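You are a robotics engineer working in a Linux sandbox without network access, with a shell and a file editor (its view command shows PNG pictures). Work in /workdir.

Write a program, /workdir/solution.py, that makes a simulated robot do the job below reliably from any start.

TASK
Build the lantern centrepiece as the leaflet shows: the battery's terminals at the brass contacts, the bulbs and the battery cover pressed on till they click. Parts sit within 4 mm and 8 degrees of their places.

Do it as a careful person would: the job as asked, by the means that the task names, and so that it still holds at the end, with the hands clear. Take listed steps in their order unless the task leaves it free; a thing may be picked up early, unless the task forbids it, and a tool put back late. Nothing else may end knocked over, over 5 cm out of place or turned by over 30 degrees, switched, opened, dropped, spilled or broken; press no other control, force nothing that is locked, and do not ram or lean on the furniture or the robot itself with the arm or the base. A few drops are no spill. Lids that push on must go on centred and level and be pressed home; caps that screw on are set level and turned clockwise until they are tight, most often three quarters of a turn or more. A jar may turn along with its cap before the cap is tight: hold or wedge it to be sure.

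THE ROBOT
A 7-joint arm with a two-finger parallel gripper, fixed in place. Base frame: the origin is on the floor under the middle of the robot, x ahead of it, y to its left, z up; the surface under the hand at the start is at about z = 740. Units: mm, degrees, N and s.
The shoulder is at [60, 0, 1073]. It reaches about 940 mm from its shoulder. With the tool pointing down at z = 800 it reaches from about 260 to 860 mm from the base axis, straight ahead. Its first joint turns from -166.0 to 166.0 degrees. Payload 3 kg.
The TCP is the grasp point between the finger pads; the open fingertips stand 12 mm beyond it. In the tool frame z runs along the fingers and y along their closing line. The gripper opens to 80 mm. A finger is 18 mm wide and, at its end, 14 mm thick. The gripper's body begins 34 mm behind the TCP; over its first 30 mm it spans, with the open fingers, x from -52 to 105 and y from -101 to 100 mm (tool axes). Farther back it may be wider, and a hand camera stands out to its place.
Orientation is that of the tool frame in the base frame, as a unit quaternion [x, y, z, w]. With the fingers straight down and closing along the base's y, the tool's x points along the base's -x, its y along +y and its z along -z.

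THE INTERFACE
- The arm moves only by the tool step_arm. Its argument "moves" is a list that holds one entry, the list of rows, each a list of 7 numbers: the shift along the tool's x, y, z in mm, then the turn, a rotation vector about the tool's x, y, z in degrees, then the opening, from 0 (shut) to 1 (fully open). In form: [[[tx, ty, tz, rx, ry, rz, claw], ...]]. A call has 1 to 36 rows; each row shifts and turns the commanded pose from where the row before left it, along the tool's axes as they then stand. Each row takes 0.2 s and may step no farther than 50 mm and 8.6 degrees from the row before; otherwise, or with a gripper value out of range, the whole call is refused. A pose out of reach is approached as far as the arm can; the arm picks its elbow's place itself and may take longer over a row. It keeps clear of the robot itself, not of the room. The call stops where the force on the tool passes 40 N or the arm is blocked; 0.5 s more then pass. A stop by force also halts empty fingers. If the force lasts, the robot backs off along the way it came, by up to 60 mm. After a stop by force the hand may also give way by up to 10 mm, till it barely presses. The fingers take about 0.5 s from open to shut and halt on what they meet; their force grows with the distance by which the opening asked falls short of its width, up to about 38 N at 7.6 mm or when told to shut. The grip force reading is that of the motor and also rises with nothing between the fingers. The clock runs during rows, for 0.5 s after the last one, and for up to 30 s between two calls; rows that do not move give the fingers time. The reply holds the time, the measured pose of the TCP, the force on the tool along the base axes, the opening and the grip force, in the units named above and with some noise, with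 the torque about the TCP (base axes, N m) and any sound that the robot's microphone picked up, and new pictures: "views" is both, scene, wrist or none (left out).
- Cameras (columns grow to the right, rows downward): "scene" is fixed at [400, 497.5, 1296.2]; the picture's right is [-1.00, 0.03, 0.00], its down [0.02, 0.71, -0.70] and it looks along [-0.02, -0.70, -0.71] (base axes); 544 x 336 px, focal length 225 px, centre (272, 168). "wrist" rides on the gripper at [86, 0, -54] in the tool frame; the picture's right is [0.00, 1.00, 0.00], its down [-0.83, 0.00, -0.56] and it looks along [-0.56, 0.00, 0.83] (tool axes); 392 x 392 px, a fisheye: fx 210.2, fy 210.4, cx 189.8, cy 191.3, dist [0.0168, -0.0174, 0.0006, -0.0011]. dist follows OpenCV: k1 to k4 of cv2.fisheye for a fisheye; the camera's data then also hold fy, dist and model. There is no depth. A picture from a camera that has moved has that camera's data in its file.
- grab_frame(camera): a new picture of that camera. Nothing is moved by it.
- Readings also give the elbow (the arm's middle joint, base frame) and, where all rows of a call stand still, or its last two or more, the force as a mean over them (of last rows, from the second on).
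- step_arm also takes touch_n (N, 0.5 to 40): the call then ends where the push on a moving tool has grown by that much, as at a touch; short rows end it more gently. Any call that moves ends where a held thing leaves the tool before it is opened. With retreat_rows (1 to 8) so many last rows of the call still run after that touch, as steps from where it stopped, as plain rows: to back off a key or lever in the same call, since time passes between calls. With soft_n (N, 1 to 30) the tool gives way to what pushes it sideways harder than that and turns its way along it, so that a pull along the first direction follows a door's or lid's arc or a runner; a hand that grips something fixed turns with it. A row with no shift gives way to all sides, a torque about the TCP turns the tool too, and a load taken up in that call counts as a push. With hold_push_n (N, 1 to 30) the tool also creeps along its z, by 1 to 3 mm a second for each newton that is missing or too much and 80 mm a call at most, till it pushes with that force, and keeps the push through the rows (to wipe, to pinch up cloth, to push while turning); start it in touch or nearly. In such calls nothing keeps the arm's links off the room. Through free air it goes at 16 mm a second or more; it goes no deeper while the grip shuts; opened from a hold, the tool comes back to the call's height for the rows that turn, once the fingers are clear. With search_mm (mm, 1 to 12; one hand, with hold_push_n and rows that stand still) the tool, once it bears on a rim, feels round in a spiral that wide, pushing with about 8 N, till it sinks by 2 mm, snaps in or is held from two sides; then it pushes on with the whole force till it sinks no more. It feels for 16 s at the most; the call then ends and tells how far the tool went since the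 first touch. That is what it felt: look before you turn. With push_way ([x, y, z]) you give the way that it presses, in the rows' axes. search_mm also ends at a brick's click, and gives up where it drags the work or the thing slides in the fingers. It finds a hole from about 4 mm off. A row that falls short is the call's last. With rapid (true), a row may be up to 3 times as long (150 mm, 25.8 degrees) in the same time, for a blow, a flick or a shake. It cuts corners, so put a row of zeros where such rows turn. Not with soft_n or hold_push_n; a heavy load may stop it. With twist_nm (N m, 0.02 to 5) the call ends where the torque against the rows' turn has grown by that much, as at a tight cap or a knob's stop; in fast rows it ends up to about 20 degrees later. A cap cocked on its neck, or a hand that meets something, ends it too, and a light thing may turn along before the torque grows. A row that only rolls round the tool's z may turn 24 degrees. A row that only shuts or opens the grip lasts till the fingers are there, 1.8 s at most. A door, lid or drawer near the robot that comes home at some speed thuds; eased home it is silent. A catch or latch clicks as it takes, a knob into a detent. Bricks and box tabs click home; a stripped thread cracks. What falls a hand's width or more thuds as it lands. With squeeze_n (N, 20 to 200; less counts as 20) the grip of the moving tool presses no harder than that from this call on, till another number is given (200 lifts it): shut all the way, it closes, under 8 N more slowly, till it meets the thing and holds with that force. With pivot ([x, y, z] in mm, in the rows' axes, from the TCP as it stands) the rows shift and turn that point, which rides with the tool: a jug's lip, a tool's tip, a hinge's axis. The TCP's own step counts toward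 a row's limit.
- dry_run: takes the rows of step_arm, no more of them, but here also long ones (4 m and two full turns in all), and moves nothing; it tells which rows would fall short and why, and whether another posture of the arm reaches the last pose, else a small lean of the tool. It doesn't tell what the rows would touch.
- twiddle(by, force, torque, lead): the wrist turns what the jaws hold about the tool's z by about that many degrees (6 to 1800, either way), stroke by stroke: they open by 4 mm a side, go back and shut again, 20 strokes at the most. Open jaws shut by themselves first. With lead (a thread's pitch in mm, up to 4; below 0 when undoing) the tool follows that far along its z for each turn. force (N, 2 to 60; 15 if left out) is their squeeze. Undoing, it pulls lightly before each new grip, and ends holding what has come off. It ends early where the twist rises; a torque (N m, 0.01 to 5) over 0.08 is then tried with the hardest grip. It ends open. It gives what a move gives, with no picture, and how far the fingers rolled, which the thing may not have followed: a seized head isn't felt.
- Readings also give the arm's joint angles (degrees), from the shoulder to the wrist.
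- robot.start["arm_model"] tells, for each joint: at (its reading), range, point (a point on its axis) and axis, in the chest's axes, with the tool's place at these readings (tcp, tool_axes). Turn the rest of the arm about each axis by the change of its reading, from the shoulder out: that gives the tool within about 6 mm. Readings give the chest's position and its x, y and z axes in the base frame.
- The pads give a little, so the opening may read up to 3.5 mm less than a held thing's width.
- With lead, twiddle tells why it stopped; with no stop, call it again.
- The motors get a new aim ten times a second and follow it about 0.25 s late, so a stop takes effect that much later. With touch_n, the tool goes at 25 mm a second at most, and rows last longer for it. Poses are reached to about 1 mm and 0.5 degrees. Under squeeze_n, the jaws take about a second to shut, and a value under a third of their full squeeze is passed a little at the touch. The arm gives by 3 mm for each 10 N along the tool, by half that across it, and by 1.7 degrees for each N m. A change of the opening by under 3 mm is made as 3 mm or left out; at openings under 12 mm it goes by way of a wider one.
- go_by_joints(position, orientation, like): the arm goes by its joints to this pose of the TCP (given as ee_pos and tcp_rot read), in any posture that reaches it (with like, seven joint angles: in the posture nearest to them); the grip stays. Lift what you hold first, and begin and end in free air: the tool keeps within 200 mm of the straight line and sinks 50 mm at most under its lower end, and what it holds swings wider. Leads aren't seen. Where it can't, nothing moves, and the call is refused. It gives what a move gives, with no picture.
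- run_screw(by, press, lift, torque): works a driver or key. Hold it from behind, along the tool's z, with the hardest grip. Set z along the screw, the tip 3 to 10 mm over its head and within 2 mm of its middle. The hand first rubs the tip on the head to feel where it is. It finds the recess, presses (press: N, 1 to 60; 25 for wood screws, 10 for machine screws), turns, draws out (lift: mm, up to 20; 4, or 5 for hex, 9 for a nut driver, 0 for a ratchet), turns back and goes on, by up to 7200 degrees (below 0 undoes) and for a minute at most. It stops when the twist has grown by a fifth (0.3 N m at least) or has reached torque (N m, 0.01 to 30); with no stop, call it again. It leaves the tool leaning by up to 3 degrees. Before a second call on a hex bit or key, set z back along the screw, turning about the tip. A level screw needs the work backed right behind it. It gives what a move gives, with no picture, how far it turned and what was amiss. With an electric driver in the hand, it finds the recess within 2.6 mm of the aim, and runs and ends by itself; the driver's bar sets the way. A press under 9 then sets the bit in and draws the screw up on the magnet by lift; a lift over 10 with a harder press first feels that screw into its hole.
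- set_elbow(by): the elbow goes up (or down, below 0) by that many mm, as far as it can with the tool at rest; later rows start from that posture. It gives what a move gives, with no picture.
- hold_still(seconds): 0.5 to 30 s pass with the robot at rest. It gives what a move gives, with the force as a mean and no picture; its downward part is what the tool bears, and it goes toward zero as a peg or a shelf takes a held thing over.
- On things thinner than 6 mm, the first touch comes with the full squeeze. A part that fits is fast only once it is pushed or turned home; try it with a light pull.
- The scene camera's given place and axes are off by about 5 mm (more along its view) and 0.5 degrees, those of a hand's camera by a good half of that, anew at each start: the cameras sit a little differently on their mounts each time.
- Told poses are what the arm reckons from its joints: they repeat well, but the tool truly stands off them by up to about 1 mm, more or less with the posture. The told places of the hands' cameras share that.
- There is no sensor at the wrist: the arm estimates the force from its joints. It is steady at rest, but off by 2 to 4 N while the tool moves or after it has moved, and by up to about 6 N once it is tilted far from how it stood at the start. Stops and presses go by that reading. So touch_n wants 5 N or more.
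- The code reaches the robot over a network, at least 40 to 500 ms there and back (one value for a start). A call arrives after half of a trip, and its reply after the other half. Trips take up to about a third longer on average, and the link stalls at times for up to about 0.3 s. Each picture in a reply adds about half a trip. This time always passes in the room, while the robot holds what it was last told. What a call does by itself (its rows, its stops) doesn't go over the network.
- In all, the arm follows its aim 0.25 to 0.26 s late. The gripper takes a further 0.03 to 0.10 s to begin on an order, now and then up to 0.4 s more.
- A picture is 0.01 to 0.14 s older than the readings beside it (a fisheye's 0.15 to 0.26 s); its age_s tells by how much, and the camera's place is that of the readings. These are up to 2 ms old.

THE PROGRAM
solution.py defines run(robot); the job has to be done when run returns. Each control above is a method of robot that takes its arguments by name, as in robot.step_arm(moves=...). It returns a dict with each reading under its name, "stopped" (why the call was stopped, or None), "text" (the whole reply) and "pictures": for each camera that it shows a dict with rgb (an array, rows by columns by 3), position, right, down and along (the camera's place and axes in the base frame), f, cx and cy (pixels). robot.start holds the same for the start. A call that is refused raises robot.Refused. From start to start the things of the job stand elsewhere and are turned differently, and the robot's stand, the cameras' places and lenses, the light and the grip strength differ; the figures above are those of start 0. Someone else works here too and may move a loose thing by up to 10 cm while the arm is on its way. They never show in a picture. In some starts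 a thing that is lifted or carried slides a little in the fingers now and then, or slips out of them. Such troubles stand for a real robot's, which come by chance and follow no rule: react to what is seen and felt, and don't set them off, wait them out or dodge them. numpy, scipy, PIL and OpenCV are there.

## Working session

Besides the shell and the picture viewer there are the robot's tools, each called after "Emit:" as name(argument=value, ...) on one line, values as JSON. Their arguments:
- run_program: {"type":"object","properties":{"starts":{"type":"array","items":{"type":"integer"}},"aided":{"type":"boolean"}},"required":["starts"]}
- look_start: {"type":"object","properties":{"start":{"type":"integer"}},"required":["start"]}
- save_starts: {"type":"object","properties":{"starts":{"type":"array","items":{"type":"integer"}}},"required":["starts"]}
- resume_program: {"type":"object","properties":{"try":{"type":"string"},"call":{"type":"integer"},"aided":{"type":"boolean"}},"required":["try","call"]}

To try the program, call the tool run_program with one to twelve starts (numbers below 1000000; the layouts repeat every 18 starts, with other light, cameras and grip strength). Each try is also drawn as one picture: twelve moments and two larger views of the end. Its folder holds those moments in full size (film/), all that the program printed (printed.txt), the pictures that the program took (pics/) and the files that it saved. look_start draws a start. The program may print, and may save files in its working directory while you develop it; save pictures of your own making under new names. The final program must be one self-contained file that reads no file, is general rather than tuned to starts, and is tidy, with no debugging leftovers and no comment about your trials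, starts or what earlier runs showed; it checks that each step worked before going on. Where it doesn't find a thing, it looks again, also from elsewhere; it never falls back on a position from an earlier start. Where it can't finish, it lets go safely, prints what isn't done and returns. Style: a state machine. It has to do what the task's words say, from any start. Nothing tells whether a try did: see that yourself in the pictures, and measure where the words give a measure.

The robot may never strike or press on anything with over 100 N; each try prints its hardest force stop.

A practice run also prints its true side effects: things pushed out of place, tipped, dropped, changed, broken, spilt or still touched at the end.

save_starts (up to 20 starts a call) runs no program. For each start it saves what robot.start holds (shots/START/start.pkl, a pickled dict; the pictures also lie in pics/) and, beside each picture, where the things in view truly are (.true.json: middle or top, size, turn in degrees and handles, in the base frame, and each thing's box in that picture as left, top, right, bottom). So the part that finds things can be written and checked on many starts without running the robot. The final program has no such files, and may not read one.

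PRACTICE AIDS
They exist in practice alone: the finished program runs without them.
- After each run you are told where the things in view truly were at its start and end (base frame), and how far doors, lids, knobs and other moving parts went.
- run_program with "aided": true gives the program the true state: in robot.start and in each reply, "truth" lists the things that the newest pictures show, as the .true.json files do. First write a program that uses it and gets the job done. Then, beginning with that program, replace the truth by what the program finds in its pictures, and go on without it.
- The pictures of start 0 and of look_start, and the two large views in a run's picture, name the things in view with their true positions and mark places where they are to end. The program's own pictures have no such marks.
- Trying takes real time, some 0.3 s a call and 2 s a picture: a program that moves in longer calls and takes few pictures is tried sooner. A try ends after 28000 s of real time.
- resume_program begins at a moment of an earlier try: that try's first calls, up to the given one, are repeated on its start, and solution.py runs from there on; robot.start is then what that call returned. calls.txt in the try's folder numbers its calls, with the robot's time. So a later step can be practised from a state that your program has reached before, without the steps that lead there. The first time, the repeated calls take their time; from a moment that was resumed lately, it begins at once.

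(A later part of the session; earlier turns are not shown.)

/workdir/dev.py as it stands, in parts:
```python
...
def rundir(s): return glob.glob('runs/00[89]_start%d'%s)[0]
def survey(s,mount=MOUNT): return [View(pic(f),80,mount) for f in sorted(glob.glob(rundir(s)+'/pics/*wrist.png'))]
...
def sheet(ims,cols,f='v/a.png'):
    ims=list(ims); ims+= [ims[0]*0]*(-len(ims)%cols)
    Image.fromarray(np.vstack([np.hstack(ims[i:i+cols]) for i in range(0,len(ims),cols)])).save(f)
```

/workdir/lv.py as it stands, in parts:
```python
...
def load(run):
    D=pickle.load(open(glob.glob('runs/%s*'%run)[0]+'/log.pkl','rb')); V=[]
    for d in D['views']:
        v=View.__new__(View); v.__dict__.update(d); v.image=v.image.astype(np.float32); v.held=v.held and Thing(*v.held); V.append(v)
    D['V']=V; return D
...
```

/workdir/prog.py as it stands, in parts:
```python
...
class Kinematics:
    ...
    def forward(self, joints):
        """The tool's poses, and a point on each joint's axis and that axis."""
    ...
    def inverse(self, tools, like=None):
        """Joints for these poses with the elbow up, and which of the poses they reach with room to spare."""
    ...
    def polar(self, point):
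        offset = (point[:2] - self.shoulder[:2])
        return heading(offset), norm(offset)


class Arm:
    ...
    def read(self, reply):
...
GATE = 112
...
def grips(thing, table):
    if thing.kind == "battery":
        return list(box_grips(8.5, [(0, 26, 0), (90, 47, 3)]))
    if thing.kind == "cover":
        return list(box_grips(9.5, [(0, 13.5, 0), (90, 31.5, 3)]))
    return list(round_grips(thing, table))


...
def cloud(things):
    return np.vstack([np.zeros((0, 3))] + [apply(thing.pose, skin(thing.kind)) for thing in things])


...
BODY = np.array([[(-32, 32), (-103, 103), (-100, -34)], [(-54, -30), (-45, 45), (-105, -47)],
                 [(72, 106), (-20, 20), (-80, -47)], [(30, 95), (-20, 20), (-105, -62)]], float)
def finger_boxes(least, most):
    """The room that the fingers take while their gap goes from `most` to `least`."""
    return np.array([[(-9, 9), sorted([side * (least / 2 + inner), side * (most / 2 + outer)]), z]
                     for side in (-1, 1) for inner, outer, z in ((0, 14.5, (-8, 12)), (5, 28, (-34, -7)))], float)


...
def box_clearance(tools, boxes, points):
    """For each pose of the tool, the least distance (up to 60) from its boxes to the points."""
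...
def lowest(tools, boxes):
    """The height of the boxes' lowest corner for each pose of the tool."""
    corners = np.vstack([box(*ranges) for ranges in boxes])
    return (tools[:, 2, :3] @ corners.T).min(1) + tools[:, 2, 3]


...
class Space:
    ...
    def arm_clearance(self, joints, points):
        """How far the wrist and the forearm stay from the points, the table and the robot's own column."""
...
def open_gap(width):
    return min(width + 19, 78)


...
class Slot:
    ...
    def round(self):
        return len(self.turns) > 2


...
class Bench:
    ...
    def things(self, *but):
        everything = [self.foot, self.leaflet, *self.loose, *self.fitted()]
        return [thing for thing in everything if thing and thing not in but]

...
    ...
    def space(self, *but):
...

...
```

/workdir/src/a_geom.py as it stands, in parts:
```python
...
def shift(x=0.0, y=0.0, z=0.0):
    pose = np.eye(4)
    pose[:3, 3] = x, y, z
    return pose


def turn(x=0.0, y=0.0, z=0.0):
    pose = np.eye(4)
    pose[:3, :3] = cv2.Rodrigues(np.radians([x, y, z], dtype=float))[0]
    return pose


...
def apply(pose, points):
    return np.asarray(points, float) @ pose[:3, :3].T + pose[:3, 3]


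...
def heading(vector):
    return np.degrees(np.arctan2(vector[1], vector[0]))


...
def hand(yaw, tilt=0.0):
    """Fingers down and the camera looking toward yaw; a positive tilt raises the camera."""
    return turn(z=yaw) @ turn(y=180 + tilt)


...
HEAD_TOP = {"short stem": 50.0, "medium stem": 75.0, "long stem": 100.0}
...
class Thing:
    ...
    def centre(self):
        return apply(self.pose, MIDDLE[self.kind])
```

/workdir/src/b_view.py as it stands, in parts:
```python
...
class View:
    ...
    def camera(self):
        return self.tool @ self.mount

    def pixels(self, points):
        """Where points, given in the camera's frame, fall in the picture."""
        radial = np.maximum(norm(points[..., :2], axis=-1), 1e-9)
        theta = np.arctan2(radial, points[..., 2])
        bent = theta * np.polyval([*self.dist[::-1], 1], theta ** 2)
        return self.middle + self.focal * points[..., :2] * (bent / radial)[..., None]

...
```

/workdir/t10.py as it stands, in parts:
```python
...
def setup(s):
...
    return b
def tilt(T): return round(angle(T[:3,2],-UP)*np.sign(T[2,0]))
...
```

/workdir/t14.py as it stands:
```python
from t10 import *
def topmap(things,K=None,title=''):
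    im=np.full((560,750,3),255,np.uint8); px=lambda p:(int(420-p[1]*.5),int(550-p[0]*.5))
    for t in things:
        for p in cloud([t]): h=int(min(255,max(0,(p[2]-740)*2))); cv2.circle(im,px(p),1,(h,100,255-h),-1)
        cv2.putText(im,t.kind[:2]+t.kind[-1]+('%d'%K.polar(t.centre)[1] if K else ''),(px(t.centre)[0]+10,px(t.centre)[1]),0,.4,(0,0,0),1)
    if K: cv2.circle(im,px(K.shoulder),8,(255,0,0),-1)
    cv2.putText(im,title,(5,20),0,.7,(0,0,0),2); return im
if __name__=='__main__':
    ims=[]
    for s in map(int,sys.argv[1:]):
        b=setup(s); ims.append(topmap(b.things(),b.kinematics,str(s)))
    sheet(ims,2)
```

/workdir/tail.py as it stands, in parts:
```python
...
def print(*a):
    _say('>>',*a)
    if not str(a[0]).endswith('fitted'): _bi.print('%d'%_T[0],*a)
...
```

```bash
        seat, others = self.seat(slot), self.things(slot.part)
        found = []
        for z in (0, 4, 8):
            pose, shares = locate(Thing(slot.kind, shift(z=z) @ seat), views, (1, 1, 1.5, 0, 0, 0.5), others)
            found.append((shares.max() - 0.015 * z, pose[2, 3] - seat[2, 3]))
        share, height = max(found)
        return height if share > 0.33 else None


# ---------------------------------------------------------------- planning

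DETOUR = 14


@dataclass
class Plan:
    """How to take a part, and whether it is to be put aside rather than fitted."""
    part: Thing
    grip: Grip
    stance: Stance
    cost: float
    aside: bool = False


class Planner:
    """Chooses parts, grips and stances."""

    def __init__(self, kinematics, bench):
        self.kinematics, self.bench, self.shunned = kinematics, bench, []

    def space(self, *but):
        return Space(self.kinematics, self.bench.table, self.bench.things(*but), self.shunned)

    def placings(self, held, width, poses, touched, but=()):
        """Stances that bring the held thing into each of these poses."""
        return self.space(*but).stances([pose @ inv(held.pose) for pose in poses], width, touched, GATE - 25)

    def release_height(self, tool):
        """How far over this pose the tool must stop to keep its fingertips off the foot."""
        return max(0, self.bench.foot.pose[2, 3] + FOOT_TOP + TIP_ROOM + tip_depth(tool) - tool[2, 3])

    def fitting_stance(self, slot, held, width, but=()):
        """The best way to hold this thing into its slot, or None."""
        seat = self.bench.seat(slot)
        seat = shift(z=self.release_height(seat @ inv(held.pose))) @ seat
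        poses = [seat @ turn(z=yaw) for yaw in slot.turns]
        return best(self.placings(held, width, poses, self.bench.right_at(slot), but))

    def pressing_stance(self, slot):
        """The best way to set the closed fingertips on top of the slot's part, or None."""
        top = slot.part.pose @ shift(z=extent(slot.part.shape)[1][2])
        leans = list(product(range(0, 360, 30), (0, 15, -15)))
        tools = [top @ hand(yaw, tilt) @ shift(z=-12) for yaw, tilt in leans]
        stances = self.space().stances(tools, 0, self.bench.right_at(slot) + [slot.part], 60)
        return best(stance and replace(stance, cost=stance.cost + abs(tilt))
                    for stance, (_, tilt) in zip(stances, leans))

    def ways_to_take(self, part, but=(), touched=()):
        plans, options = [], grips(part, self.bench.table)
        for width in {grip.width for grip in options}:
            group = [grip for grip in options if grip.width == width]
            stances = self.space(*but).stances([part.pose @ grip.pose for grip in group], width, [part, *touched])
            plans += [Plan(part, grip, stance, grip.cost + stance.cost)
                      for grip, stance in zip(group, stances) if stance]
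        return sorted(plans, key=lambda plan: plan.cost)

    def direct_plan(self, slot, plans, but=()):
        """The cheapest of these plans by which their part also goes into the slot."""
        chosen, tried = None, set()
        for plan in plans:
            cost = plan.cost + plan.grip.fitting_cost
            key = tuple((plan.grip.pose[2] if slot.round else plan.grip.pose).round(2).flat)
            if cost < (chosen.cost if chosen else np.inf) and key not in tried:
                tried.add(key)
                held = Thing(slot.kind, inv(plan.grip.pose))
                stance = self.fitting_stance(slot, held, plan.grip.width, [plan.part, *but])
                chosen = best([chosen, stance and replace(plan, cost=cost + stance.cost)])
        return chosen

    def cheapest(self, slot, parts, but=()):
        """The best plan to fill the slot, straight away or by putting the part aside first."""
        ways = [self.ways_to_take(part, but) for part in parts]
        direct = best(self.direct_plan(slot, plans, but) for plans in ways)
        if direct and (direct.cost < DETOUR or slot.tries > 2):
            return direct
        take = best(sum(ways, []))
        fit = best(self.ways_to_take(Thing(slot.kind, self.bench.seat(slot)), [*parts, *but], self.bench.right_at(slot)))
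        return best([direct, take and fit and replace(take, cost=take.cost + DETOUR + fit.cost, aside=True)])

    def plan(self, slot, parts):
        """The next thing to take for this slot: one of the parts, or another that is in their way."""
        plan = self.cheapest(slot, parts)
        if plan and plan.cost < 3 * DETOUR:
            return plan
        movable = [thing for thing in self.bench.loose if thing.kind != "holder" and thing not in parts]
        ideal = self.cheapest(slot, parts, movable)
        if not ideal:
            return plan

        def distance(thing):
            return min(norm(thing.centre - spot) for spot in (ideal.part.centre, self.bench.seat(slot)[:3, 3]))

        blockers = sorted((thing for thing in movable if distance(thing) < 330), key=distance, reverse=True)
        for thing in list(blockers):
            fewer = [other for other in blockers if other is not thing]
            trial = self.cheapest(slot, [ideal.part], fewer)
            if trial and trial.cost < ideal.cost + DETOUR:
                blockers = fewer
        take = best(sum(map(self.ways_to_take, blockers), []))
        return best([plan, take and replace(take, cost=take.cost + ideal.cost + DETOUR * len(blockers), aside=True)])

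    def free_spots(self):
        """Places on the table that are easy to reach, the roomiest first."""
        sides = ConvexHull(self.bench.ground).equations
        spots = np.array([self.kinematics.around_shoulder(bearing, radius, self.bench.table)[:3, 3]
                          for bearing, radius in product(range(-90, 91, 4), range(380, 700, 25))])
        spots = spots[(spots[:, :2] @ sides[:, :2].T + sides[:, 2]).max(1) < -10]
        room = KDTree(cloud(self.bench.things())[:, :2]).query(spots[:, :2])[0]
        remote = abs(norm((spots - self.kinematics.shoulder)[:, :2], axis=1) - 500)
        return spots[np.argsort(remote / 6 - np.minimum(room, 130))]

    def parking_stance(self, slot, width, tool):
        """The best way to set the held thing down so that it is good to take again, or None."""
        held = self.bench.held
        up = (tool @ held.pose)[2, :3]
        attitudes = [pose @ turn(z=0 if pose[2, 2] > 0.8 else heading(pose[2, :3]) - heading(up))
                     for pose, _ in resting_poses(held.kind)]
        attitudes.sort(key=lambda pose: angle(pose[2, :3], up))
        choices = []
        for spot, attitude in product(self.free_spots()[:30:3], attitudes):
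            poses = [shift(*spot) @ turn(z=yaw) @ attitude for yaw in range(0, 360, 30)]
            for stance in sorted(filter(None, self.placings(held, width, poses, ())), key=lambda s: s.cost)[:3]:
                plans = self.ways_to_take(Thing(held.kind, stance.tool @ held.pose))
                again = self.direct_plan(slot, plans) if held.kind == slot.kind else best(plans)
                choices.append(replace(stance, cost=stance.cost + (again.cost if again else 100)))
            if choices and best(choices).cost < 8 + len(choices):
                break
        return best(choices)


E
cat > src/g_job.py <<'E'
# ---------------------------------------------------------------- the job

class State(Enum):
    SURVEY = auto()
    CALIBRATE = auto()
    CHOOSE = auto()
    SEARCH = auto()
    APPROACH = auto()
    GRASP = auto()
    CARRY = auto()
    INSERT = auto()
    CHECK = auto()
    PRESS = auto()
    PUT_ASIDE = auto()
    RECOVER = auto()
    INSPECT = auto()
    GIVE_UP = auto()
    DONE = auto()


class Builder:
    """The state machine; each state is a method that returns the next state."""

    def __init__(self, robot):
        self.arm, self.kinematics, self.bench = Arm(robot), Kinematics(robot.start), Bench()
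        self.planner = Planner(self.kinematics, self.bench)
        self.mount, self.views = MOUNT, []
        self.slot = self.plan = self.stance = None
        self.as_grasped, self.held_width = None, 0.0
        self.suspect_spot, self.doubted = None, set()
        self.surveys = self.searches = self.troubles = 0

    def run(self):
        state = State.SURVEY
        while state is not State.DONE:
            try:
                state = getattr(self, state.name.lower())()
            except Trouble as trouble:
                print(f"{state.name.lower()}: {trouble}")
                self.troubles += 1
                state = State.RECOVER if self.troubles < 25 else State.GIVE_UP
        undone = [f"{slot.kind} not fitted" if not slot.part else f"no click from a {slot.kind}"
                  for slot in self.bench.slots if not slot.part or slot.needs_click and not slot.clicked]
        print("Not done: " + ", ".join(undone) if undone else "The centrepiece is built.")

    # ---- moving

    def check_hold(self):
        held = self.bench.held
        if held and self.arm.gap < self.held_width - max(4, 0.15 * self.held_width):
            self.bench.held = None
            raise Trouble(f"the {held.kind} is no longer between the fingers")

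    def feel(self, goal, pace, **options):
        """A straight move that may end at a touch; tells whether it went all the way."""
        free = self.arm.slide(goal, pace, **options)
        self.check_hold()
        return free

    def slide(self, goal, pace=25, **options):
        """A straight move through free air."""
        for _ in range(2):
            if not self.feel(goal, pace, **options):
                raise Trouble(f"the hand was stopped: {self.arm.stopped}")
            if norm(goal[:3, 3] - self.arm.pose[:3, 3]) < 4:
                return
        raise Trouble("the hand fell short of its aim")

    def rise(self, by, pace=25):
        self.slide(shift(z=by) @ self.arm.pose, pace)

    def travel(self, stance, above=0.0):
        """Takes the hand over everything to a point above the stance."""
        goal = replace(stance, tool=shift(z=above) @ stance.tool)
        first, swing, last = self.planner.space().route(
            self.arm.pose, self.arm.joints, goal, self.arm.gap, self.bench.held)
        if norm(first[:3, 3] - self.arm.pose[:3, 3]) > 5:
            self.slide(first, 35)
        stops = np.linspace(swing[0], swing[-1], int(abs(swing[-1] - swing[0])[:6].max() // 40) + 2)
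        for start, end in zip(stops, stops[1:]):
            tools = self.kinematics.forward(np.linspace(start, end, 5)[1:])[0]
            if not self.arm.swing(tools[-1], end):
                for tool in tools:
                    self.slide(tool)
            self.check_hold()
            if self.arm.stopped:
                raise Trouble(f"the arm was stopped: {self.arm.stopped}")
        if norm(last[:3, 3] - goal.tool[:3, 3]) > 1:
            self.slide(goal.tool, 30)

    def push(self, limit):
        """Pushes straight down until there is a click or the force is reached, then takes the load off."""
        clicks = self.arm.clicks
        for _ in range(16):
            if self.arm.clicks > clicks or self.arm.force[2] > limit:
                break
            self.arm.sink(1.2)
            if self.arm.stopped:
                break
        for _ in range(4):
            if self.arm.force[2] > 5:
                self.arm.sink(-0.28 * (self.arm.force[2] - 2))
        self.check_hold()

    def let_go(self):
        self.bench.held = None
        self.arm.jaws(open_gap(self.held_width))

    # ---- looking

    def look(self):
        picture = self.arm.picture()
        self.check_hold()
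        return View(picture, self.arm.gap, self.mount, self.bench.held)

    def views_from(self, tools):
        views = []
        for stance in filter(None, self.planner.space().stances(tools, 61, (), rise=0) if tools else ()):
            self.travel(stance)
            views.append(self.look())
        return views

    def lookout(self, bearing, radius, height, tilt):
        return self.kinematics.around_shoulder(bearing, radius, self.bench.table + height) @ hand(0, tilt)

    def views_around(self, spot):
        """Pictures of a spot and its surroundings from three places, other ones for each search."""
        bearing, radius = self.kinematics.polar(spot)
        radius = np.clip(radius - 20 - 50 * (self.searches % 2), 360, 690)
        aside = np.degrees((85 + 35 * (self.searches % 3)) / radius)
        return self.views_from([self.lookout(bearing + side * aside, radius + out, 235, 10 if radius < 600 else 0)
                                for side, out in ((-1, 0), (0, -45), (1, 0))])

    def sweep(self):
        """Pictures of the whole table: an inner ring, then an outer one wherever the table reaches that far."""
        offset, nearer = (0, 0.5, -0.3)[self.surveys % 3], 35 * (self.surveys % 2)
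        self.surveys += 1
        views = self.views_from([self.lookout(25 * (k + offset), 470 - nearer, 260, 10) for k in range(-3, 4)])
        if self.bench.white is None:
            self.bench.white = table_colour(views)
        inner = [self.bench.overview(view) for view in views]
        bearings = [bearing for bearing in 15 * (np.arange(6, -7, -1) + offset) if any(
            overview.shows_table_at(self.kinematics.around_shoulder(bearing, radius, 0)[:3, 3])
            for overview in inner for radius in (620, 690))]
        return views + self.views_from([self.lookout(bearing, 690 - nearer, 290, 0) for bearing in bearings])

    def doubt(self, thing):
        print(f"the {thing.kind} is not where it was seen")
        self.suspect_spot = thing.centre
        self.doubted.add(thing)
        return State.SEARCH

    def moved_neighbour(self, overview, spot):
        """A loose thing near the spot that the picture should show but does not, or None."""
        for thing in self.bench.loose:
            near = thing not in self.doubted and norm(thing.centre - spot) < 220
            if near and overview.sees(thing, self.bench.things(thing)):
                if self.bench.found_again(thing, overview) is None:
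                    return thing
        return None

    def settle(self, part, pose):
        """Takes over a newly measured place on the table; a standing round part keeps its old turn."""
        if part.kind not in ("battery", "cover") and part.pose[2, 2] > 0.8:
            pose = shift(*(pose - part.pose)[:3, 3]) @ part.pose
        part.pose = slid(part.pose, pose)

    def measure_hold(self, view):
        """Finds how the held part sits in the fingers; tells whether it has slid there."""
        kind, slipped = self.bench.held.kind, False
        pose, share = locate_in_hand(Thing(kind, self.as_grasped), view, (0.7, 0.3, 0.8, 0.3, 0.5, 0.3))
        if share < 0.65:
            other_pose, other_share = search_in_hand(Thing(kind, self.as_grasped), view)
            if other_share > share + 0.18:
                print(f"the {kind} has slid in the fingers")
                self.as_grasped, pose, slipped = other_pose, other_pose, True
        self.bench.held, view.held = Thing(kind, pose), Thing(kind, view.tool @ pose)
        return slipped

    # ---- states

    def survey(self):
        """Looks over the table for the leaflet and the foot."""
        bench = self.bench
        if self.surveys > 2:
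            return State.GIVE_UP
        self.arm.jaws(80)
        self.views = self.sweep()
        overviews = [bench.overview(view) for view in self.views]
        bench.leaflet = bench.leaflet or find_leaflet(overviews)
        bench.foot = next(iter(find_things(overviews, bench.things(bench.foot), ["foot"])), None)
        return State.CALIBRATE if bench.foot else State.SURVEY

    def calibrate(self):
        """Looks at the foot from all sides to learn how the camera sits, then maps the parts."""
        bench = self.bench
        bearing, _ = self.kinematics.polar(bench.foot.centre)
        views = self.views_from([
            shift(*bench.foot.centre[:2], bench.table + height) @ turn(z=bearing + yaw) @ shift(out) @ hand(0, tilt)
            for yaw, tilt, out, height in ((-90, 20, 10, 170), (0, 0, 50, 180), (80, 20, 10, 170), (170, 0, 50, 180))])
        if len(views) < 2:
            return State.SURVEY
        mount, pose, share = calibrate(bench.foot, views)
        if share < 0.5:
            return State.SURVEY
        self.mount, bench.foot.pose, bench.table = mount, pose, pose[2, 3]
        for view in views + self.views:
            view.mount = mount
        bench.take_stock(views + self.views)
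        if bench.unaccounted():
            bench.take_stock(self.views + self.sweep())
        return State.CHOOSE

    def choose(self):
        """Takes up the next step of the leaflet."""
        self.slot = next((slot for slot in self.bench.slots if not slot.part), None)
        if not self.slot:
            return State.INSPECT
        parts = [thing for thing in self.bench.loose if thing.kind == self.slot.kind]
        self.slot.tries += 1
        if self.slot.tries > 10:
            return State.GIVE_UP
        self.plan = self.planner.plan(self.slot, parts) if parts else None
        return State.APPROACH if self.plan else State.SEARCH

    def search(self):
        """Looks again: around the spot where something has changed, and over the whole table if need be."""
        self.searches += 1
        if self.searches > 25:
            return State.GIVE_UP
        views = []
        if self.suspect_spot is not None:
            views, self.suspect_spot = self.views_around(self.suspect_spot), None
            self.bench.take_stock(views)
        if not views or self.bench.unaccounted() - Counter(["holder"]):
            self.bench.take_stock(views + self.sweep())
        if self.bench.held:
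            return State.PUT_ASIDE if self.plan.aside else State.CARRY
        return State.CHOOSE

    def approach(self):
        """Goes over the part and makes sure that it and its neighbours are still where they were."""
        bench, part, grip = self.bench, self.plan.part, self.plan.grip
        self.stance = self.plan.stance
        if self.arm.gap < 60:
            self.arm.jaws(70)
        self.travel(self.stance, GATE)
        high = bench.overview(self.look())
        pose = bench.found_again(part, high)
        moved = part if pose is None else self.moved_neighbour(high, part.centre)
        if not moved:
            self.settle(part, pose)
            self.arm.opening = open_gap(grip.width) / 80
            self.slide(shift(z=38) @ part.pose @ grip.pose)
            pose, shares = locate(part, [high.view, self.look()], (2, 2, 0.5, 0, 0, 4), bench.things(part))
            if shares[1] > max(0.2, 0.45 * shares[0]):
                self.settle(part, pose)
                return State.GRASP
            self.rise(GATE - 38)
        if moved in (None, part):
            self.planner.shunned.append(self.stance.tool)
        return self.doubt(moved or part)

    def grasp(self):
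        """Closes the fingers on the part and lifts it."""
        part, grip = self.plan.part, self.plan.grip
        goal = part.pose @ grip.pose
        self.slide(shift(z=4) @ goal, 5, touch_n=9)
        if not self.feel(goal, 2, touch_n=9):
            self.arm.sink(-1)
        self.arm.jaws(0, squeeze_n=20)
        if part.kind not in LANTERNS:
            self.arm.jaws(0, squeeze_n=200)
        if abs(self.arm.gap - grip.width) > 3.5:
            raise Trouble(f"the fingers did not close on the {part.kind}")
        along = (inv(self.arm.pose) @ goal)[:3, 3]
        self.as_grasped, self.held_width = shift(along[0], 0, along[2]) @ inv(grip.pose), self.arm.gap
        self.bench.held = Thing(part.kind, self.as_grasped)
        self.bench.loose.remove(part)
        self.doubted.clear()
        self.rise(15, 8)
        self.rise(GATE - 15)
        self.measure_hold(self.look())
        return State.PUT_ASIDE if self.plan.aside else State.CARRY

    def carry(self):
        """Brings the part over its slot and looks whether anything has moved meanwhile."""
        bench = self.bench
        self.stance = self.planner.fitting_stance(self.slot, bench.held, self.held_width)
        if not self.stance:
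            return State.PUT_ASIDE
        self.travel(self.stance, self.slot.entry + 45)
        self.views = [self.look()]
        if self.measure_hold(self.views[0]):
            return State.CARRY
        if not bench.follow_foot(self.views) and bench.foot not in self.doubted:
            return self.doubt(bench.foot)
        moved = self.moved_neighbour(bench.overview(self.views[0]), self.stance.tool[:3, 3])
        return self.doubt(moved) if moved else State.INSERT

    def aim(self):
        """The tool's pose, near the chosen stance, in which the held part sits in its slot."""
        target, held = self.bench.target(self.slot, self.views), self.bench.held
        if target is None:
            raise Trouble(f"the {self.slot.stem.kind} is not seen in its hole")
        spin = heading((inv(target) @ self.stance.tool @ held.pose)[:3, 0])
        return target @ turn(z=spin if self.slot.round else 180 * round(spin / 180)) @ inv(held.pose)

    def insert(self):
        """Lowers the part into its slot, feeling around if it meets a rim, and presses it till it clicks."""
        slot = self.slot
        self.slide(shift(z=slot.entry + 12) @ self.aim(), 12)
        self.views.append(self.look())
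        if self.measure_hold(self.views[-1]):
            self.rise(33)
            return State.CARRY
        if not self.bench.follow_foot(self.views[-1:]) and self.bench.foot not in self.doubted:
            self.rise(33)
            return self.doubt(self.bench.foot)
        goal = self.aim()
        stop = self.planner.release_height(goal)
        sideways = turn(z=heading(goal[:3, 1]))[:2, :2]
        for offset in [(0, 0), (0, 1.5), (0, -1.5), (1.3, 0), (-1.3, 0), (0, 3), (0, -3),
                       *product((1.5, -1.5), (1.8, -1.8))]:
            if self.try_to_seat(shift(*sideways @ offset) @ goal, stop):
                self.let_go()
                slot.part = Thing(slot.kind, self.bench.seat(slot))
                self.rise(40, 10)
                return State.CHECK
        print(f"the {slot.kind} does not go in")
        self.planner.shunned.append(self.stance.tool)
        self.rise(slot.entry + 45)
        return State.PUT_ASIDE

    def try_to_seat(self, goal, stop):
        """Goes straight down toward the goal, to `stop` mm over it at most; tells whether the part is in."""
        slot, clicks = self.slot, self.arm.clicks
        for height in (5, 2.5, 1.5):
            self.feel(shift(z=slot.entry + height) @ goal, 4)
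        for _ in range(2):
            self.feel(shift(z=stop or -4) @ goal, 1.5, touch_n=12 if slot.kind in HEAD_TOP else 7)
            short = self.arm.pose[2, 3] - goal[2, 3] - stop
            if slot.needs_click or not 2.5 < short < slot.entry - stop - 3:
                break
        if slot.needs_click and short < 5 and self.arm.clicks == clicks:
            self.push(28)
        slot.clicked, slot.presses = self.arm.clicks > clicks, 0
        if slot.kind == "cover":
            return slot.clicked
        return short < max(0.4 * (slot.entry - stop), 5 * slot.needs_click)

    def check(self):
        """Looks whether the part sits right down in its slot."""
        bench, slot = self.bench, self.slot
        view = self.look()
        self.rise(45)
        bench.follow_foot([view])
        proud = bench.standing_proud(slot, [view])
        if proud is None:
            proud = bench.standing_proud(slot, self.views_around(bench.seat(slot)[:3, 3]))
        if proud is None:
            part, slot.part = slot.part, None
            return self.doubt(part)
        if (proud > 3.5 or slot.needs_click and not slot.clicked) and slot.presses < 3:
            return State.PRESS
        print(f"{slot.kind} fitted")
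        return State.CHOOSE

    def press(self):
        """Presses the part home with the closed fingertips."""
        slot, clicks = self.slot, self.arm.clicks
        print(f"pressing the {slot.kind} home")
        slot.presses += 1
        self.stance = self.planner.pressing_stance(slot)
        if not self.stance:
            return State.CHOOSE
        self.arm.jaws(0)
        self.travel(self.stance, 60)
        self.slide(shift(z=14) @ self.stance.tool)
        self.feel(shift(z=-4) @ self.stance.tool, 1.5, touch_n=7)
        if self.arm.clicks == clicks:
            self.push(24 + 4 * slot.presses if slot.needs_click else 10)
        slot.clicked |= self.arm.clicks > clicks
        self.rise(30, 10)
        self.arm.jaws(60)
        return State.CHECK

    def put_aside(self):
        """Sets the held part down on a free spot, from where it can be taken better."""
        bench = self.bench
        self.plan.aside = True
        self.stance = self.planner.parking_stance(self.slot, self.held_width, self.arm.pose)
        if not self.stance:
            return State.GIVE_UP
        self.travel(self.stance, GATE - 25)
        view = self.look()
        if self.measure_hold(view):
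            return State.PUT_ASIDE
        moved = self.moved_neighbour(bench.overview(view), self.stance.tool[:3, 3])
        if moved:
            return self.doubt(moved)
        part = Thing(bench.held.kind, self.stance.tool @ bench.held.pose)
        self.slide(shift(z=10) @ self.stance.tool)
        self.feel(shift(z=-3) @ self.stance.tool, 1, touch_n=6)
        self.let_go()
        bench.loose.append(part)
        self.rise(40, 10)
        self.rise(GATE - 40)
        print(f"{part.kind} put aside")
        return State.CHOOSE

    def get_clear(self):
        if not self.bench.held:
            self.arm.jaws(max(self.arm.gap, open_gap(self.plan.grip.width) if self.plan else 80))
        self.arm.slide(shift(z=max(self.bench.table + 190 - self.arm.pose[2, 3], 20)) @ self.arm.pose, 15)

    def recover(self):
        """Gets the hand clear after a mishap, so as to look at what has changed."""
        self.suspect_spot = self.arm.pose[:3, 3]
        if self.stance:
            self.planner.shunned.append(self.stance.tool)
        self.get_clear()
        return State.SEARCH if self.slot else State.SURVEY

    def inspect(self):
        """A last look at the lanterns and the cover, with the hand clear."""
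        bench = self.bench
        self.arm.jaws(80)
        views = self.views_around(bench.foot.centre)
        bench.follow_foot(views)
        for slot in bench.slots:
            if slot.kind in LANTERNS + ("cover",) and slot.tries < 4:
                in_sight = [view for view in views if edges_in_sight(slot.part, view, bench.things(slot.part)) > 25]
                if in_sight and bench.standing_proud(slot, in_sight) is None:
                    part, slot.part = slot.part, None
                    return self.doubt(part)
        return State.DONE

    def give_up(self):
        """Sets down whatever is still held and takes the hand away."""
        if self.bench.held:
            try:
                self.put_aside()
            except Trouble as trouble:
                print(f"give_up: {trouble}")
        if self.bench.held:
            self.arm.slide(shift(z=self.bench.table - self.arm.pose[2, 3]) @ self.arm.pose, 4, touch_n=6)
            self.let_go()
        self.get_clear()
        return State.DONE


def run(robot):
    Builder(robot).run()
E
python3 - <<'E'
s=open('/workdir/tail.py').read()
s=s.replace('''def locate_in_hand(held,views,*a,**k):
    pose,s=_lih(held,views,*a,**k)
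''','''def locate_in_hand(held,view,*a,**k):
    pose,s=_lih(held,view,*a,**k); views=[view]
    import sys
    if sys._getframe(1).f_code.co_name!='measure_hold': return pose,s
''')
s=s.replace('def _wrap(name):','''_sih=search_in_hand
def search_in_hand(held,view):
    pose,s=_sih(held,view); _say('   wide',held.kind,view.idx,_f(difference(held.pose,pose),1),'sup %.2f'%s); return pose,s
def _wrap(name):''')
s=s.replace("for t in self.things()),'missing',dict(self.unaccounted()))","for t in self.bench.things()),'missing',dict(self.bench.unaccounted()))")
s=s.replace("for t in self.things()],self.held and (self.held.kind,self.held.pose.copy())","for t in self.bench.things()],self.bench.held and (self.bench.held.kind,self.bench.held.pose.copy())")
s=s.replace("table=b.table,white=b.white","table=b.bench.table,white=b.bench.white")
s=s.replace("if who not in('trust',):","if who not in('trust',) and not (who=='found_again' and s[0]>.5 and sys._getframe(2).f_code.co_name!='approach'):")
open('/workdir/tail.py','w').write(s)
E
cat > t10.py <<'E'
from dev import *
class R: pass
def setup(s):
    r=R(); r.start=pickle.load(open(f'shots/{s-18}/start.pkl','rb')); b=Builder(r); B=b.bench; B.table=739.3
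    W=[Thing(*w) for w in pickle.load(open(f'v/world{s}.pkl','rb'))]; B.foot,B.leaflet,B.loose=W[0],W[1],W[2:]
    g=cloud(B.things())[:,:2]; B.ground=g[ConvexHull(g).vertices]
    return b
def tilt(T): return round(angle(T[:3,2],-UP)*np.sign(T[2,0]))
def play(b,verbose=False):
    B=b.bench; P=b.planner; out=[]; pose,joints=b.arm.pose,b.arm.joints
    def go(st,above,held):
        nonlocal pose,joints
        goal=replace(st,tool=shift(z=above)@st.tool)
        try: P.space().route(pose,joints,goal,40,held)
        except Trouble: out.append('NOROUTE')
        pose=shift(z=85)@st.tool; joints=b.kinematics.inverse(pose[None],st.joints)[0][0]
    for _ in range(40):
        st=b.choose()
        if st is not State.APPROACH: break
        p=b.plan; go(p.stance,GATE,None); B.loose.remove(p.part); held=Thing(p.part.kind,inv(p.grip.pose)); pose=shift(z=GATE)@p.stance.tool
        if p.aside:
            B.held=held; k=P.parking_stance(b.slot,p.grip.width,pose)
            out.append('ASIDE(%s r%d t%d c%d>%s)'%(p.part.kind,b.kinematics.polar(p.part.centre)[1],tilt(p.stance.tool),p.cost,k and '%d'%k.cost))
            if not k: break
            go(k,GATE-25,held); B.held=None; B.loose.append(Thing(held.kind,k.tool@held.pose)); continue
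        f=P.fitting_stance(b.slot,held,p.grip.width); go(f,b.slot.entry+45,held)
        b.slot.part=Thing(b.slot.kind,B.seat(b.slot))
        if b.slot.kind=='bulb' and not P.pressing_stance(b.slot): out.append('NOPRESS')
        if verbose or p.cost>14: out.append('%s:%d/%d!%d'%(b.slot.kind,tilt(p.stance.tool),tilt(f.tool),p.cost))
    return st.name+(' '+b.slot.kind if b.slot else '')+' '+' '.join(out)
def one(s):
    t0=time.time(); r=play(setup(s)); print(s-18,'%ds'%(time.time()-t0),r,flush=True)
if __name__=='__main__':
    from multiprocessing import Pool
    Pool(2).map(one,[int(a)+18 for a in sys.argv[1:]] or range(18,36),1)
E
./build.sh tail.py; export OMP_NUM_THREADS=1 OPENBLAS_NUM_THREADS=1; time python3 t10.py
```

```text
0 15s INSPECT ASIDE(bulb r659 t-15 c27>3) ASIDE(bulb r820 t15 c29>3)
1 16s SEARCH yellow lantern battery:20/20!16
2 17s INSPECT ASIDE(medium stem r735 t0 c17>0) white lantern:-15/-15!20 yellow lantern:0/0!14
3 19s INSPECT ASIDE(medium stem r740 t0 c34>0) ASIDE(short stem r804 t-15 c23>0) bulb:0/90!15 ASIDE(bulb r643 t15 c22>3)
4 14s INSPECT NOPRESS white lantern:42/42!37 yellow lantern:0/0!14
5 15s INSPECT bulb:-22/68!16 ASIDE(bulb r754 t0 c20>3) ASIDE(bulb r637 t30 c23>5) ASIDE(bulb r805 t30 c24>3)
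6 13s INSPECT white lantern:-15/-15!20 yellow lantern:-15/-15!18
7 16s INSPECT ASIDE(bulb r681 t28 c19>5) ASIDE(bulb r632 t0 c20>5) ASIDE(bulb r734 t0 c20>3) ASIDE(bulb r817 t-28 c34>10)
8 15s INSPECT 
9 13s INSPECT 
10 14s INSPECT ASIDE(bulb r623 t0 c20>3)
12 14s INSPECT bulb:28/-62!17 ASIDE(bulb r457 t-15 c27>3)
11 25s INSPECT ASIDE(medium stem r806 t-15 c38>0) short stem:-42/-42!23 ASIDE(bulb r529 t0 c22>3) ASIDE(bulb r590 t30 c23>3)
14 14s INSPECT bulb:0/90!20 white lantern:-15/-15!19
13 25s INSPECT ASIDE(red lantern r668 t0 c22>0) ASIDE(long stem r673 t0 c35>0) NOROUTE short stem:-42/-42!21 bulb:-12/78!14 bulb:0/90!16 ASIDE(bulb r790 t15 c23>3)
15 15s INSPECT bulb:0/90!16 white lantern:-15/-15!18
16 14s INSPECT ASIDE(bulb r788 t15 c22>3) ASIDE(bulb r792 t0 c33>3)
17 13s SEARCH bulb medium stem:47/47!31 ASIDE(bulb r742 t0 c20>4)
real	2m31.064s
user	4m52.959s
sys	0m1.195s
```

```bash
cd /workdir; export OMP_NUM_THREADS=1 OPENBLAS_NUM_THREADS=1; cat > t19.py <<'E'
from t10 import *
def why(b,tools,width,touched,labels,but=(),top=12,rise=GATE):
    sp=b.planner.space(*but); K=b.kinematics; tools=np.array(tools)
    j,g=K.inverse(tools); T=K.forward(j)[0]; miss=norm((T-tools)[:,:3,3],axis=1); g2=K.inverse(shift(z=rise)@tools,j)[1]
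    low=lowest(tools,BODY)-sp.table; ev=cloud(sp.things); ot=cloud([t for t in sp.things if t not in touched])
    arm=sp.arm_clearance(j,ev); fi=box_clearance(tools,finger_boxes(width,open_gap(width)),ot); bo=box_clearance(tools,BODY,ev)
    room=np.min([low,arm,fi,bo],0); sc=np.minimum(room,10)-miss-5*~g-5*~g2-np.maximum(40-j[:,3],0)/3
    for k in np.argsort(-sc)[:top]: print(labels[k],'ik',g[k],g2[k],'miss %.1f'%miss[k],j[k].round(),'low %.0f arm %.0f fing %.0f body %.0f'%(low[k],arm[k],fi[k],bo[k]))
if __name__=='__main__':
    b=setup(19); B=b.bench
    L=max([t for t in B.loose if t.kind=='yellow lantern'],key=lambda t:norm(t.centre[:2])); print(L.centre,b.kinematics.polar(L.centre),b.kinematics.low,b.kinematics.high)
    be=b.kinematics.polar(L.centre)[0]
    lab=list(product((-15,0,15,165,180,195),(-60,-55,-50,-45,40,45,50,55,60),(0,6),(23.5,28)))
    why(b,[shift(*L.pose[:3,3])@shift(z=z)@hand(be+y,t)@shift(z=-s) for y,t,s,z in lab],51,[L],lab,but=[t for t in B.loose if 'lantern' not in t.kind and t.kind!='holder'])
    b=setup(35); B=b.bench
    L=max([t for t in B.loose if t.kind=='bulb'],key=lambda t:norm(t.centre[:2]-(60,0))); be=b.kinematics.polar(L.centre); print(L.centre,be,heading(L.pose[:3,2])-be[0])
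    G=grips(L,B.table)
    why(b,[L.pose@g.pose for g in G],28,[L],[(g.width,tilt(L.pose@g.pose)) for g in G],but=[t for t in B.loose if t.kind in HEAD_TOP])
    print([(t.kind,(t.centre-L.centre).round()) for t in B.things() if norm(t.centre-L.centre)<250])
E
python3 t19.py; grep -n "def " t14.py
```

```text
[ 937.  -166.   762.8] (np.float64(-10.71225031223909), np.float64(892.6562517430772)) [-164.  -99. -164.    6. -164.  -33. -209.] [164.  99. 164. 174. 164. 179. 119.]
(180, 45, 6, 28) ik True True miss 0.0 [ -11.   85.    0.   41.    0.    9. -180.] low 27 arm 7 fing 0 body 0
(180, 45, 6, 23.5) ik True True miss 0.0 [ -11.   87.   -0.   39.    0.    9. -180.] low 23 arm 5 fing 0 body 0
(195, 45, 6, 28) ik True True miss 0.0 [ -23.   89.   29.   39.  -16.   14. -203.] low 27 arm 10 fing 0 body 0
(180, 40, 6, 28) ik True True miss 0.0 [ -11.   86.   -0.   37.    0.   17. -180.] low 34 arm 6 fing 0 body 0
(180, 40, 6, 23.5) ik True True miss 0.0 [ -11.   88.   -0.   34.    0.   18. -180.] low 29 arm 5 fing 0 body 0
(180, 50, 6, 28) ik True True miss 0.0 [ -11.   87.    0.   42.    0.    2. -180.] low 21 arm -5 fing 0 body 0
(195, 45, 6, 23.5) ik False True miss 0.0 [ -23.   91.   30.   36.  -17.   15. -203.] low 23 arm 7 fing 0 body 0
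(195, 40, 6, 28) ik False True miss 0.0 [ -19.   90.   22.   32.   -9.   23. -203.] low 34 arm 25 fing 0 body 0
(180, 45, 0, 28) ik False True miss 0.0 [ -11.   92.   -0.   30.    0.   14. -180.] low 23 arm 4 fing 0 body 0
(180, 50, 6, 23.5) ik True True miss 0.0 [ -11.   88.    0.   40.    0.    2. -180.] low 16 arm -9 fing 0 body 0
(195, 50, 6, 28) ik True True miss 0.0 [ -26.   91.   36.   40.  -23.    8. -203.] low 21 arm -9 fing 0 body 0
(0, -45, 6, 28) ik True True miss 0.0 [-11.  85.  -0.  41.   0.   9.  -0.] low -9 arm 7 fing 0 body 0
[659.86 593.51 747.54] (np.float64(44.69902132740742), np.float64(843.9085226178281)) -78.71773738875947
(28, 30) ik True True miss 0.0 [  37.   73.   12.   60.   -7.   19. -193.] low 31 arm 61 fing 0 body 12
(28, -28) ik True True miss 0.0 [ 43.  73.   3.  58.   9.  22. -21.] low 9 arm 73 fing 0 body 0
(28, 45) ik True True miss 0.0 [  31.   76.   19.   66.  -18.   -2. -190.] low 12 arm 9 fing 0 body 0
(28, -15) ik False True miss 0.5 [ 44.  87.   1.  27.   3.  52. -14.] low 34 arm 75 fing 0 body 19
(28, 15) ik False True miss 0.6 [  43.   87.    3.   27.    0.   52. -193.] low 41 arm 75 fing 0 body 22
(15.5, 20) ik False False miss 36.9 [ 51.  93. -16.  12.  -3.  72. -93.] low 38 arm 89 fing 27 body 31
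(15.5, -20) ik False False miss 37.0 [ 51.  93. -16.  12.  -3.  72.  87.] low 25 arm 89 fing 27 body 31
(15.5, 0) ik False False miss 44.8 [  45.   92.    0.   12.   -0.   74. -101.] low 49 arm 87 fing 31 body 31
(15.5, 0) ik False False miss 44.9 [45. 92.  0. 12. -0. 74. 79.] low 49 arm 87 fing 31 body 31
(15.5, 45) ik False False miss 53.3 [ 58.  93. -32.  14. -12.  73. -82.] low 12 arm 105 fing 24 body 27
(15.5, -12) ik False False miss 53.2 [  41.   92.   10.   12.    1.   77. -105.] low 40 arm 88 fing 28 body 21
(28, 0) ik False False miss 45.4 [ 45.  92.   0.  12.  -0.  74. -11.] low 49 arm 88 fing 0 body 30
[('long stem', array([-123., -111.,   46.])), ('short stem', array([  -6., -221.,   21.])), ('bulb', array([ -88., -178.,   -0.])), ('bulb', array([ -34., -112.,   -0.])), ('holder', array([  60., -133.,    1.])), ('bulb', array([0., 0., 0.]))]
2:def topmap(things,K=None,title=''):
```

```bash
cd /workdir; export OMP_NUM_THREADS=1 OPENBLAS_NUM_THREADS=1; cat t14.py; python3 - <<'E'
from t10 import *
import importlib
src=open('t14.py').read().split("if __name__")[0]
exec(src)
sheet([topmap(setup(s).bench.things(),setup(s).kinematics,str(s)) for s in (19,35,22,31)],2)
E
```

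```text
from t10 import *
def topmap(things,K=None,title=''):
    im=np.full((560,750,3),255,np.uint8); px=lambda p:(int(420-p[1]*.5),int(550-p[0]*.5))
    for t in things:
        for p in cloud([t]): h=int(min(255,max(0,(p[2]-740)*2))); cv2.circle(im,px(p),1,(h,100,255-h),-1)
        cv2.putText(im,t.kind[:2]+t.kind[-1]+('%d'%K.polar(t.centre)[1] if K else ''),(px(t.centre)[0]+10,px(t.centre)[1]),0,.4,(0,0,0),1)
    if K: cv2.circle(im,px(K.shoulder),8,(255,0,0),-1)
    cv2.putText(im,title,(5,20),0,.7,(0,0,0),2); return im
if __name__=='__main__':
    ims=[]
    for s in map(int,sys.argv[1:]):
        b=setup(s); ims.append(topmap(b.things(),b.kinematics,str(s)))
    sheet(ims,2)
```

View /workdir/v/a.png

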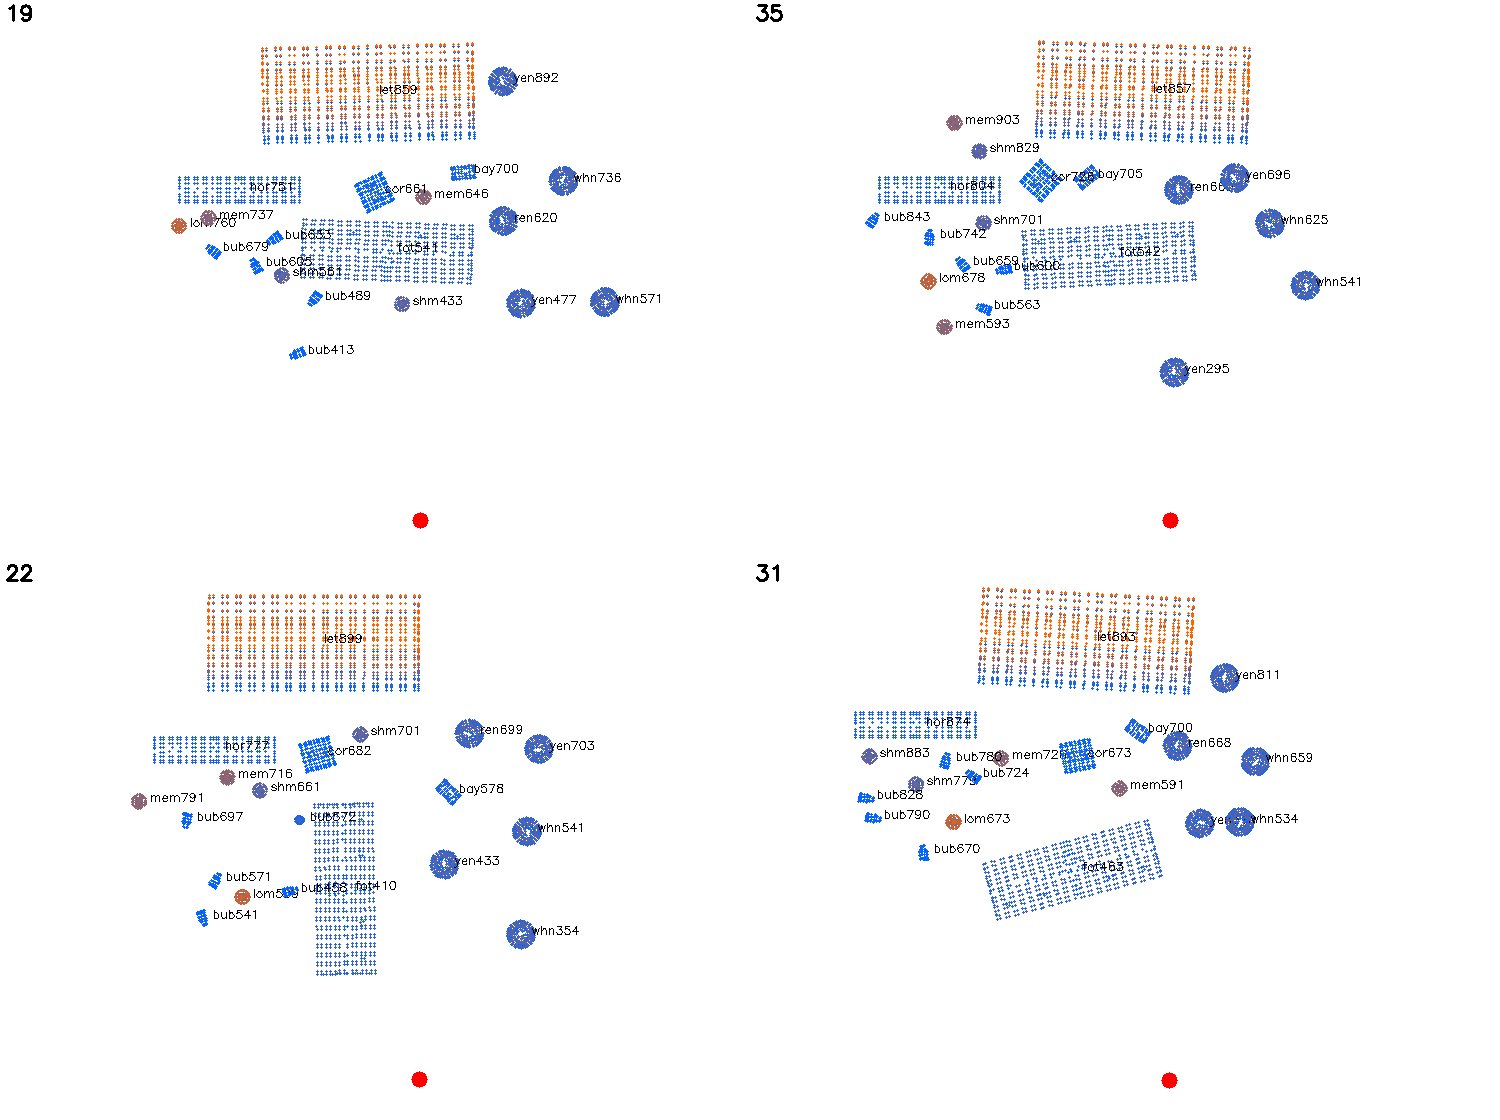

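```bash
cd /workdir; export OMP_NUM_THREADS=1 OPENBLAS_NUM_THREADS=1; cat > t20.py <<'E'
from t19 import *
b=setup(19); B=b.bench; K=b.kinematics
print([t for t in json.load(open(rundir(19)+'/data.json'))['truth'] if t['name']=='leaflet'], B.leaflet.centre, heading(B.leaflet.pose[:3,0]))
L=max([t for t in B.loose if t.kind=='yellow lantern'],key=lambda t:norm(t.centre[:2])); be=K.polar(L.centre)[0]
rng=np.random.default_rng(0); N=40000
P=np.c_[rng.uniform(-180,180,N),rng.uniform(-55,55,N),rng.uniform(-35,35,N),rng.choice([0,6,12],N),rng.choice([-5,0,5],N)]
T=np.array([shift(*L.centre)@hand(be+y,t)@turn(x=r)@shift(x,0,-s) for y,t,r,s,x in P])
out=T[:,:2,2]@turn(z=be)[:2,0]; k=out>.3; P,T=P[k],T[k]
ev=cloud([B.leaflet]); fb=finger_boxes(51,66)
low=np.minimum(lowest(T,BODY),lowest(T,fb))-B.table; k=low>2; P,T,low=P[k],T[k],low[k]
c=np.minimum(box_clearance(T,BODY,ev),box_clearance(T,fb,ev)); k=c>2; P,T,low,c=P[k],T[k],low[k],c[k]; print(len(P))
j,g=K.inverse(T); miss=norm((K.forward(j)[0]-T)[:,:3,3],axis=1); arm=b.planner.space().arm_clearance(j,ev)
for k in np.argsort(miss+np.maximum(33-j[:,3],0)/3+np.maximum(5-arm,0))[:15]: print(P[k].round(),g[k],'miss %.1f low %.0f clear %.0f arm %.0f'%(miss[k],low[k],c[k],arm[k]),j[k].round())
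E
python3 t20.py
```

```text
[] [913.06 103.67 873.54] -88.76690386555542
109
[117.  -2.  25.  12.  -5.] False miss 36.0 low 3 clear 5 arm 40 [ -14.   93.   13.   12.    2.   52. -125.]
[121.   1.  22.  12.   0.] False miss 36.4 low 6 clear 4 arm 39 [ -14.   93.   10.   12.    2.   55. -128.]
[98. -9. 21. 12.  0.] False miss 36.5 low 5 clear 10 arm 40 [ -14.   93.   11.   12.    2.   54. -104.]
[ 91. -14.  21.  12.  -5.] False miss 36.5 low 6 clear 4 arm 41 [-15.  93.  13.  12.   2.  53. -96.]
[107.  -9.  24.  12.  -5.] False miss 37.0 low 4 clear 13 arm 45 [ -15.   93.   15.   12.    3.   54. -114.]
[119.  -5.  25.  12.  -5.] False miss 37.0 low 3 clear 8 arm 46 [ -15.   93.   16.   12.    3.   55. -127.]
[105.  -3.  25.  12.  -5.] False miss 37.1 low 3 clear 5 arm 34 [ -13.   93.   10.   12.    2.   50. -111.]
[116.  -3.  22.  12.   0.] False miss 37.1 low 5 clear 8 arm 41 [ -14.   93.   12.   12.    2.   55. -122.]
[ 92. -12.  20.  12.   5.] False miss 37.9 low 5 clear 12 arm 47 [-15.  93.  12.  12.   2.  54. -98.]
[-106.   55.  -20.   12.    5.] False miss 41.2 low 6 clear 5 arm 86 [-24.  93.  37.  21.  24.  44.  77.]
[ 85. -13.  17.  12.   5.] False miss 38.1 low 7 clear 7 arm 44 [-15.  93.  11.  12.   2.  56. -90.]
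[96. -4. 18. 12.  5.] False miss 38.3 low 8 clear 9 arm 33 [ -13.   93.    6.   12.    1.   56. -100.]
[110.  -6.  21.  12.   0.] False miss 38.5 low 5 clear 13 arm 43 [ -15.   93.   12.   12.    2.   56. -116.]
[116.  -2.  24.  12.   5.] False miss 38.6 low 4 clear 12 arm 47 [ -15.   93.   13.   12.    2.   54. -124.]
[109.  -6.  26.  12.  -5.] False miss 38.7 low 2 clear 9 arm 42 [ -15.   93.   14.   12.    3.   51. -116.]
```

```bash
cd /workdir; python3 - <<'E'
from dev import *
fs=sorted(glob.glob(rundir(19)+'/pics/*wrist.png')); V=survey(19); p=np.array([937,-166,763.])
d=[norm(v.pixels(apply(inv(v.camera),p))-(196,160))+norm(v.camera[:3,3]-p)/5 for v in V]
ims=[cv2.resize(V[k].image,(500,500)).astype(np.uint8) for k in np.argsort(d)[:2]]
sc=np.array(Image.open(glob.glob('shots/1/pics/*scene.png')[0]).convert('RGB')); ims.append(cv2.resize(sc[20:270,:250],(500,500)))
sheet(ims,3)
E
```

```text
(no output)
```

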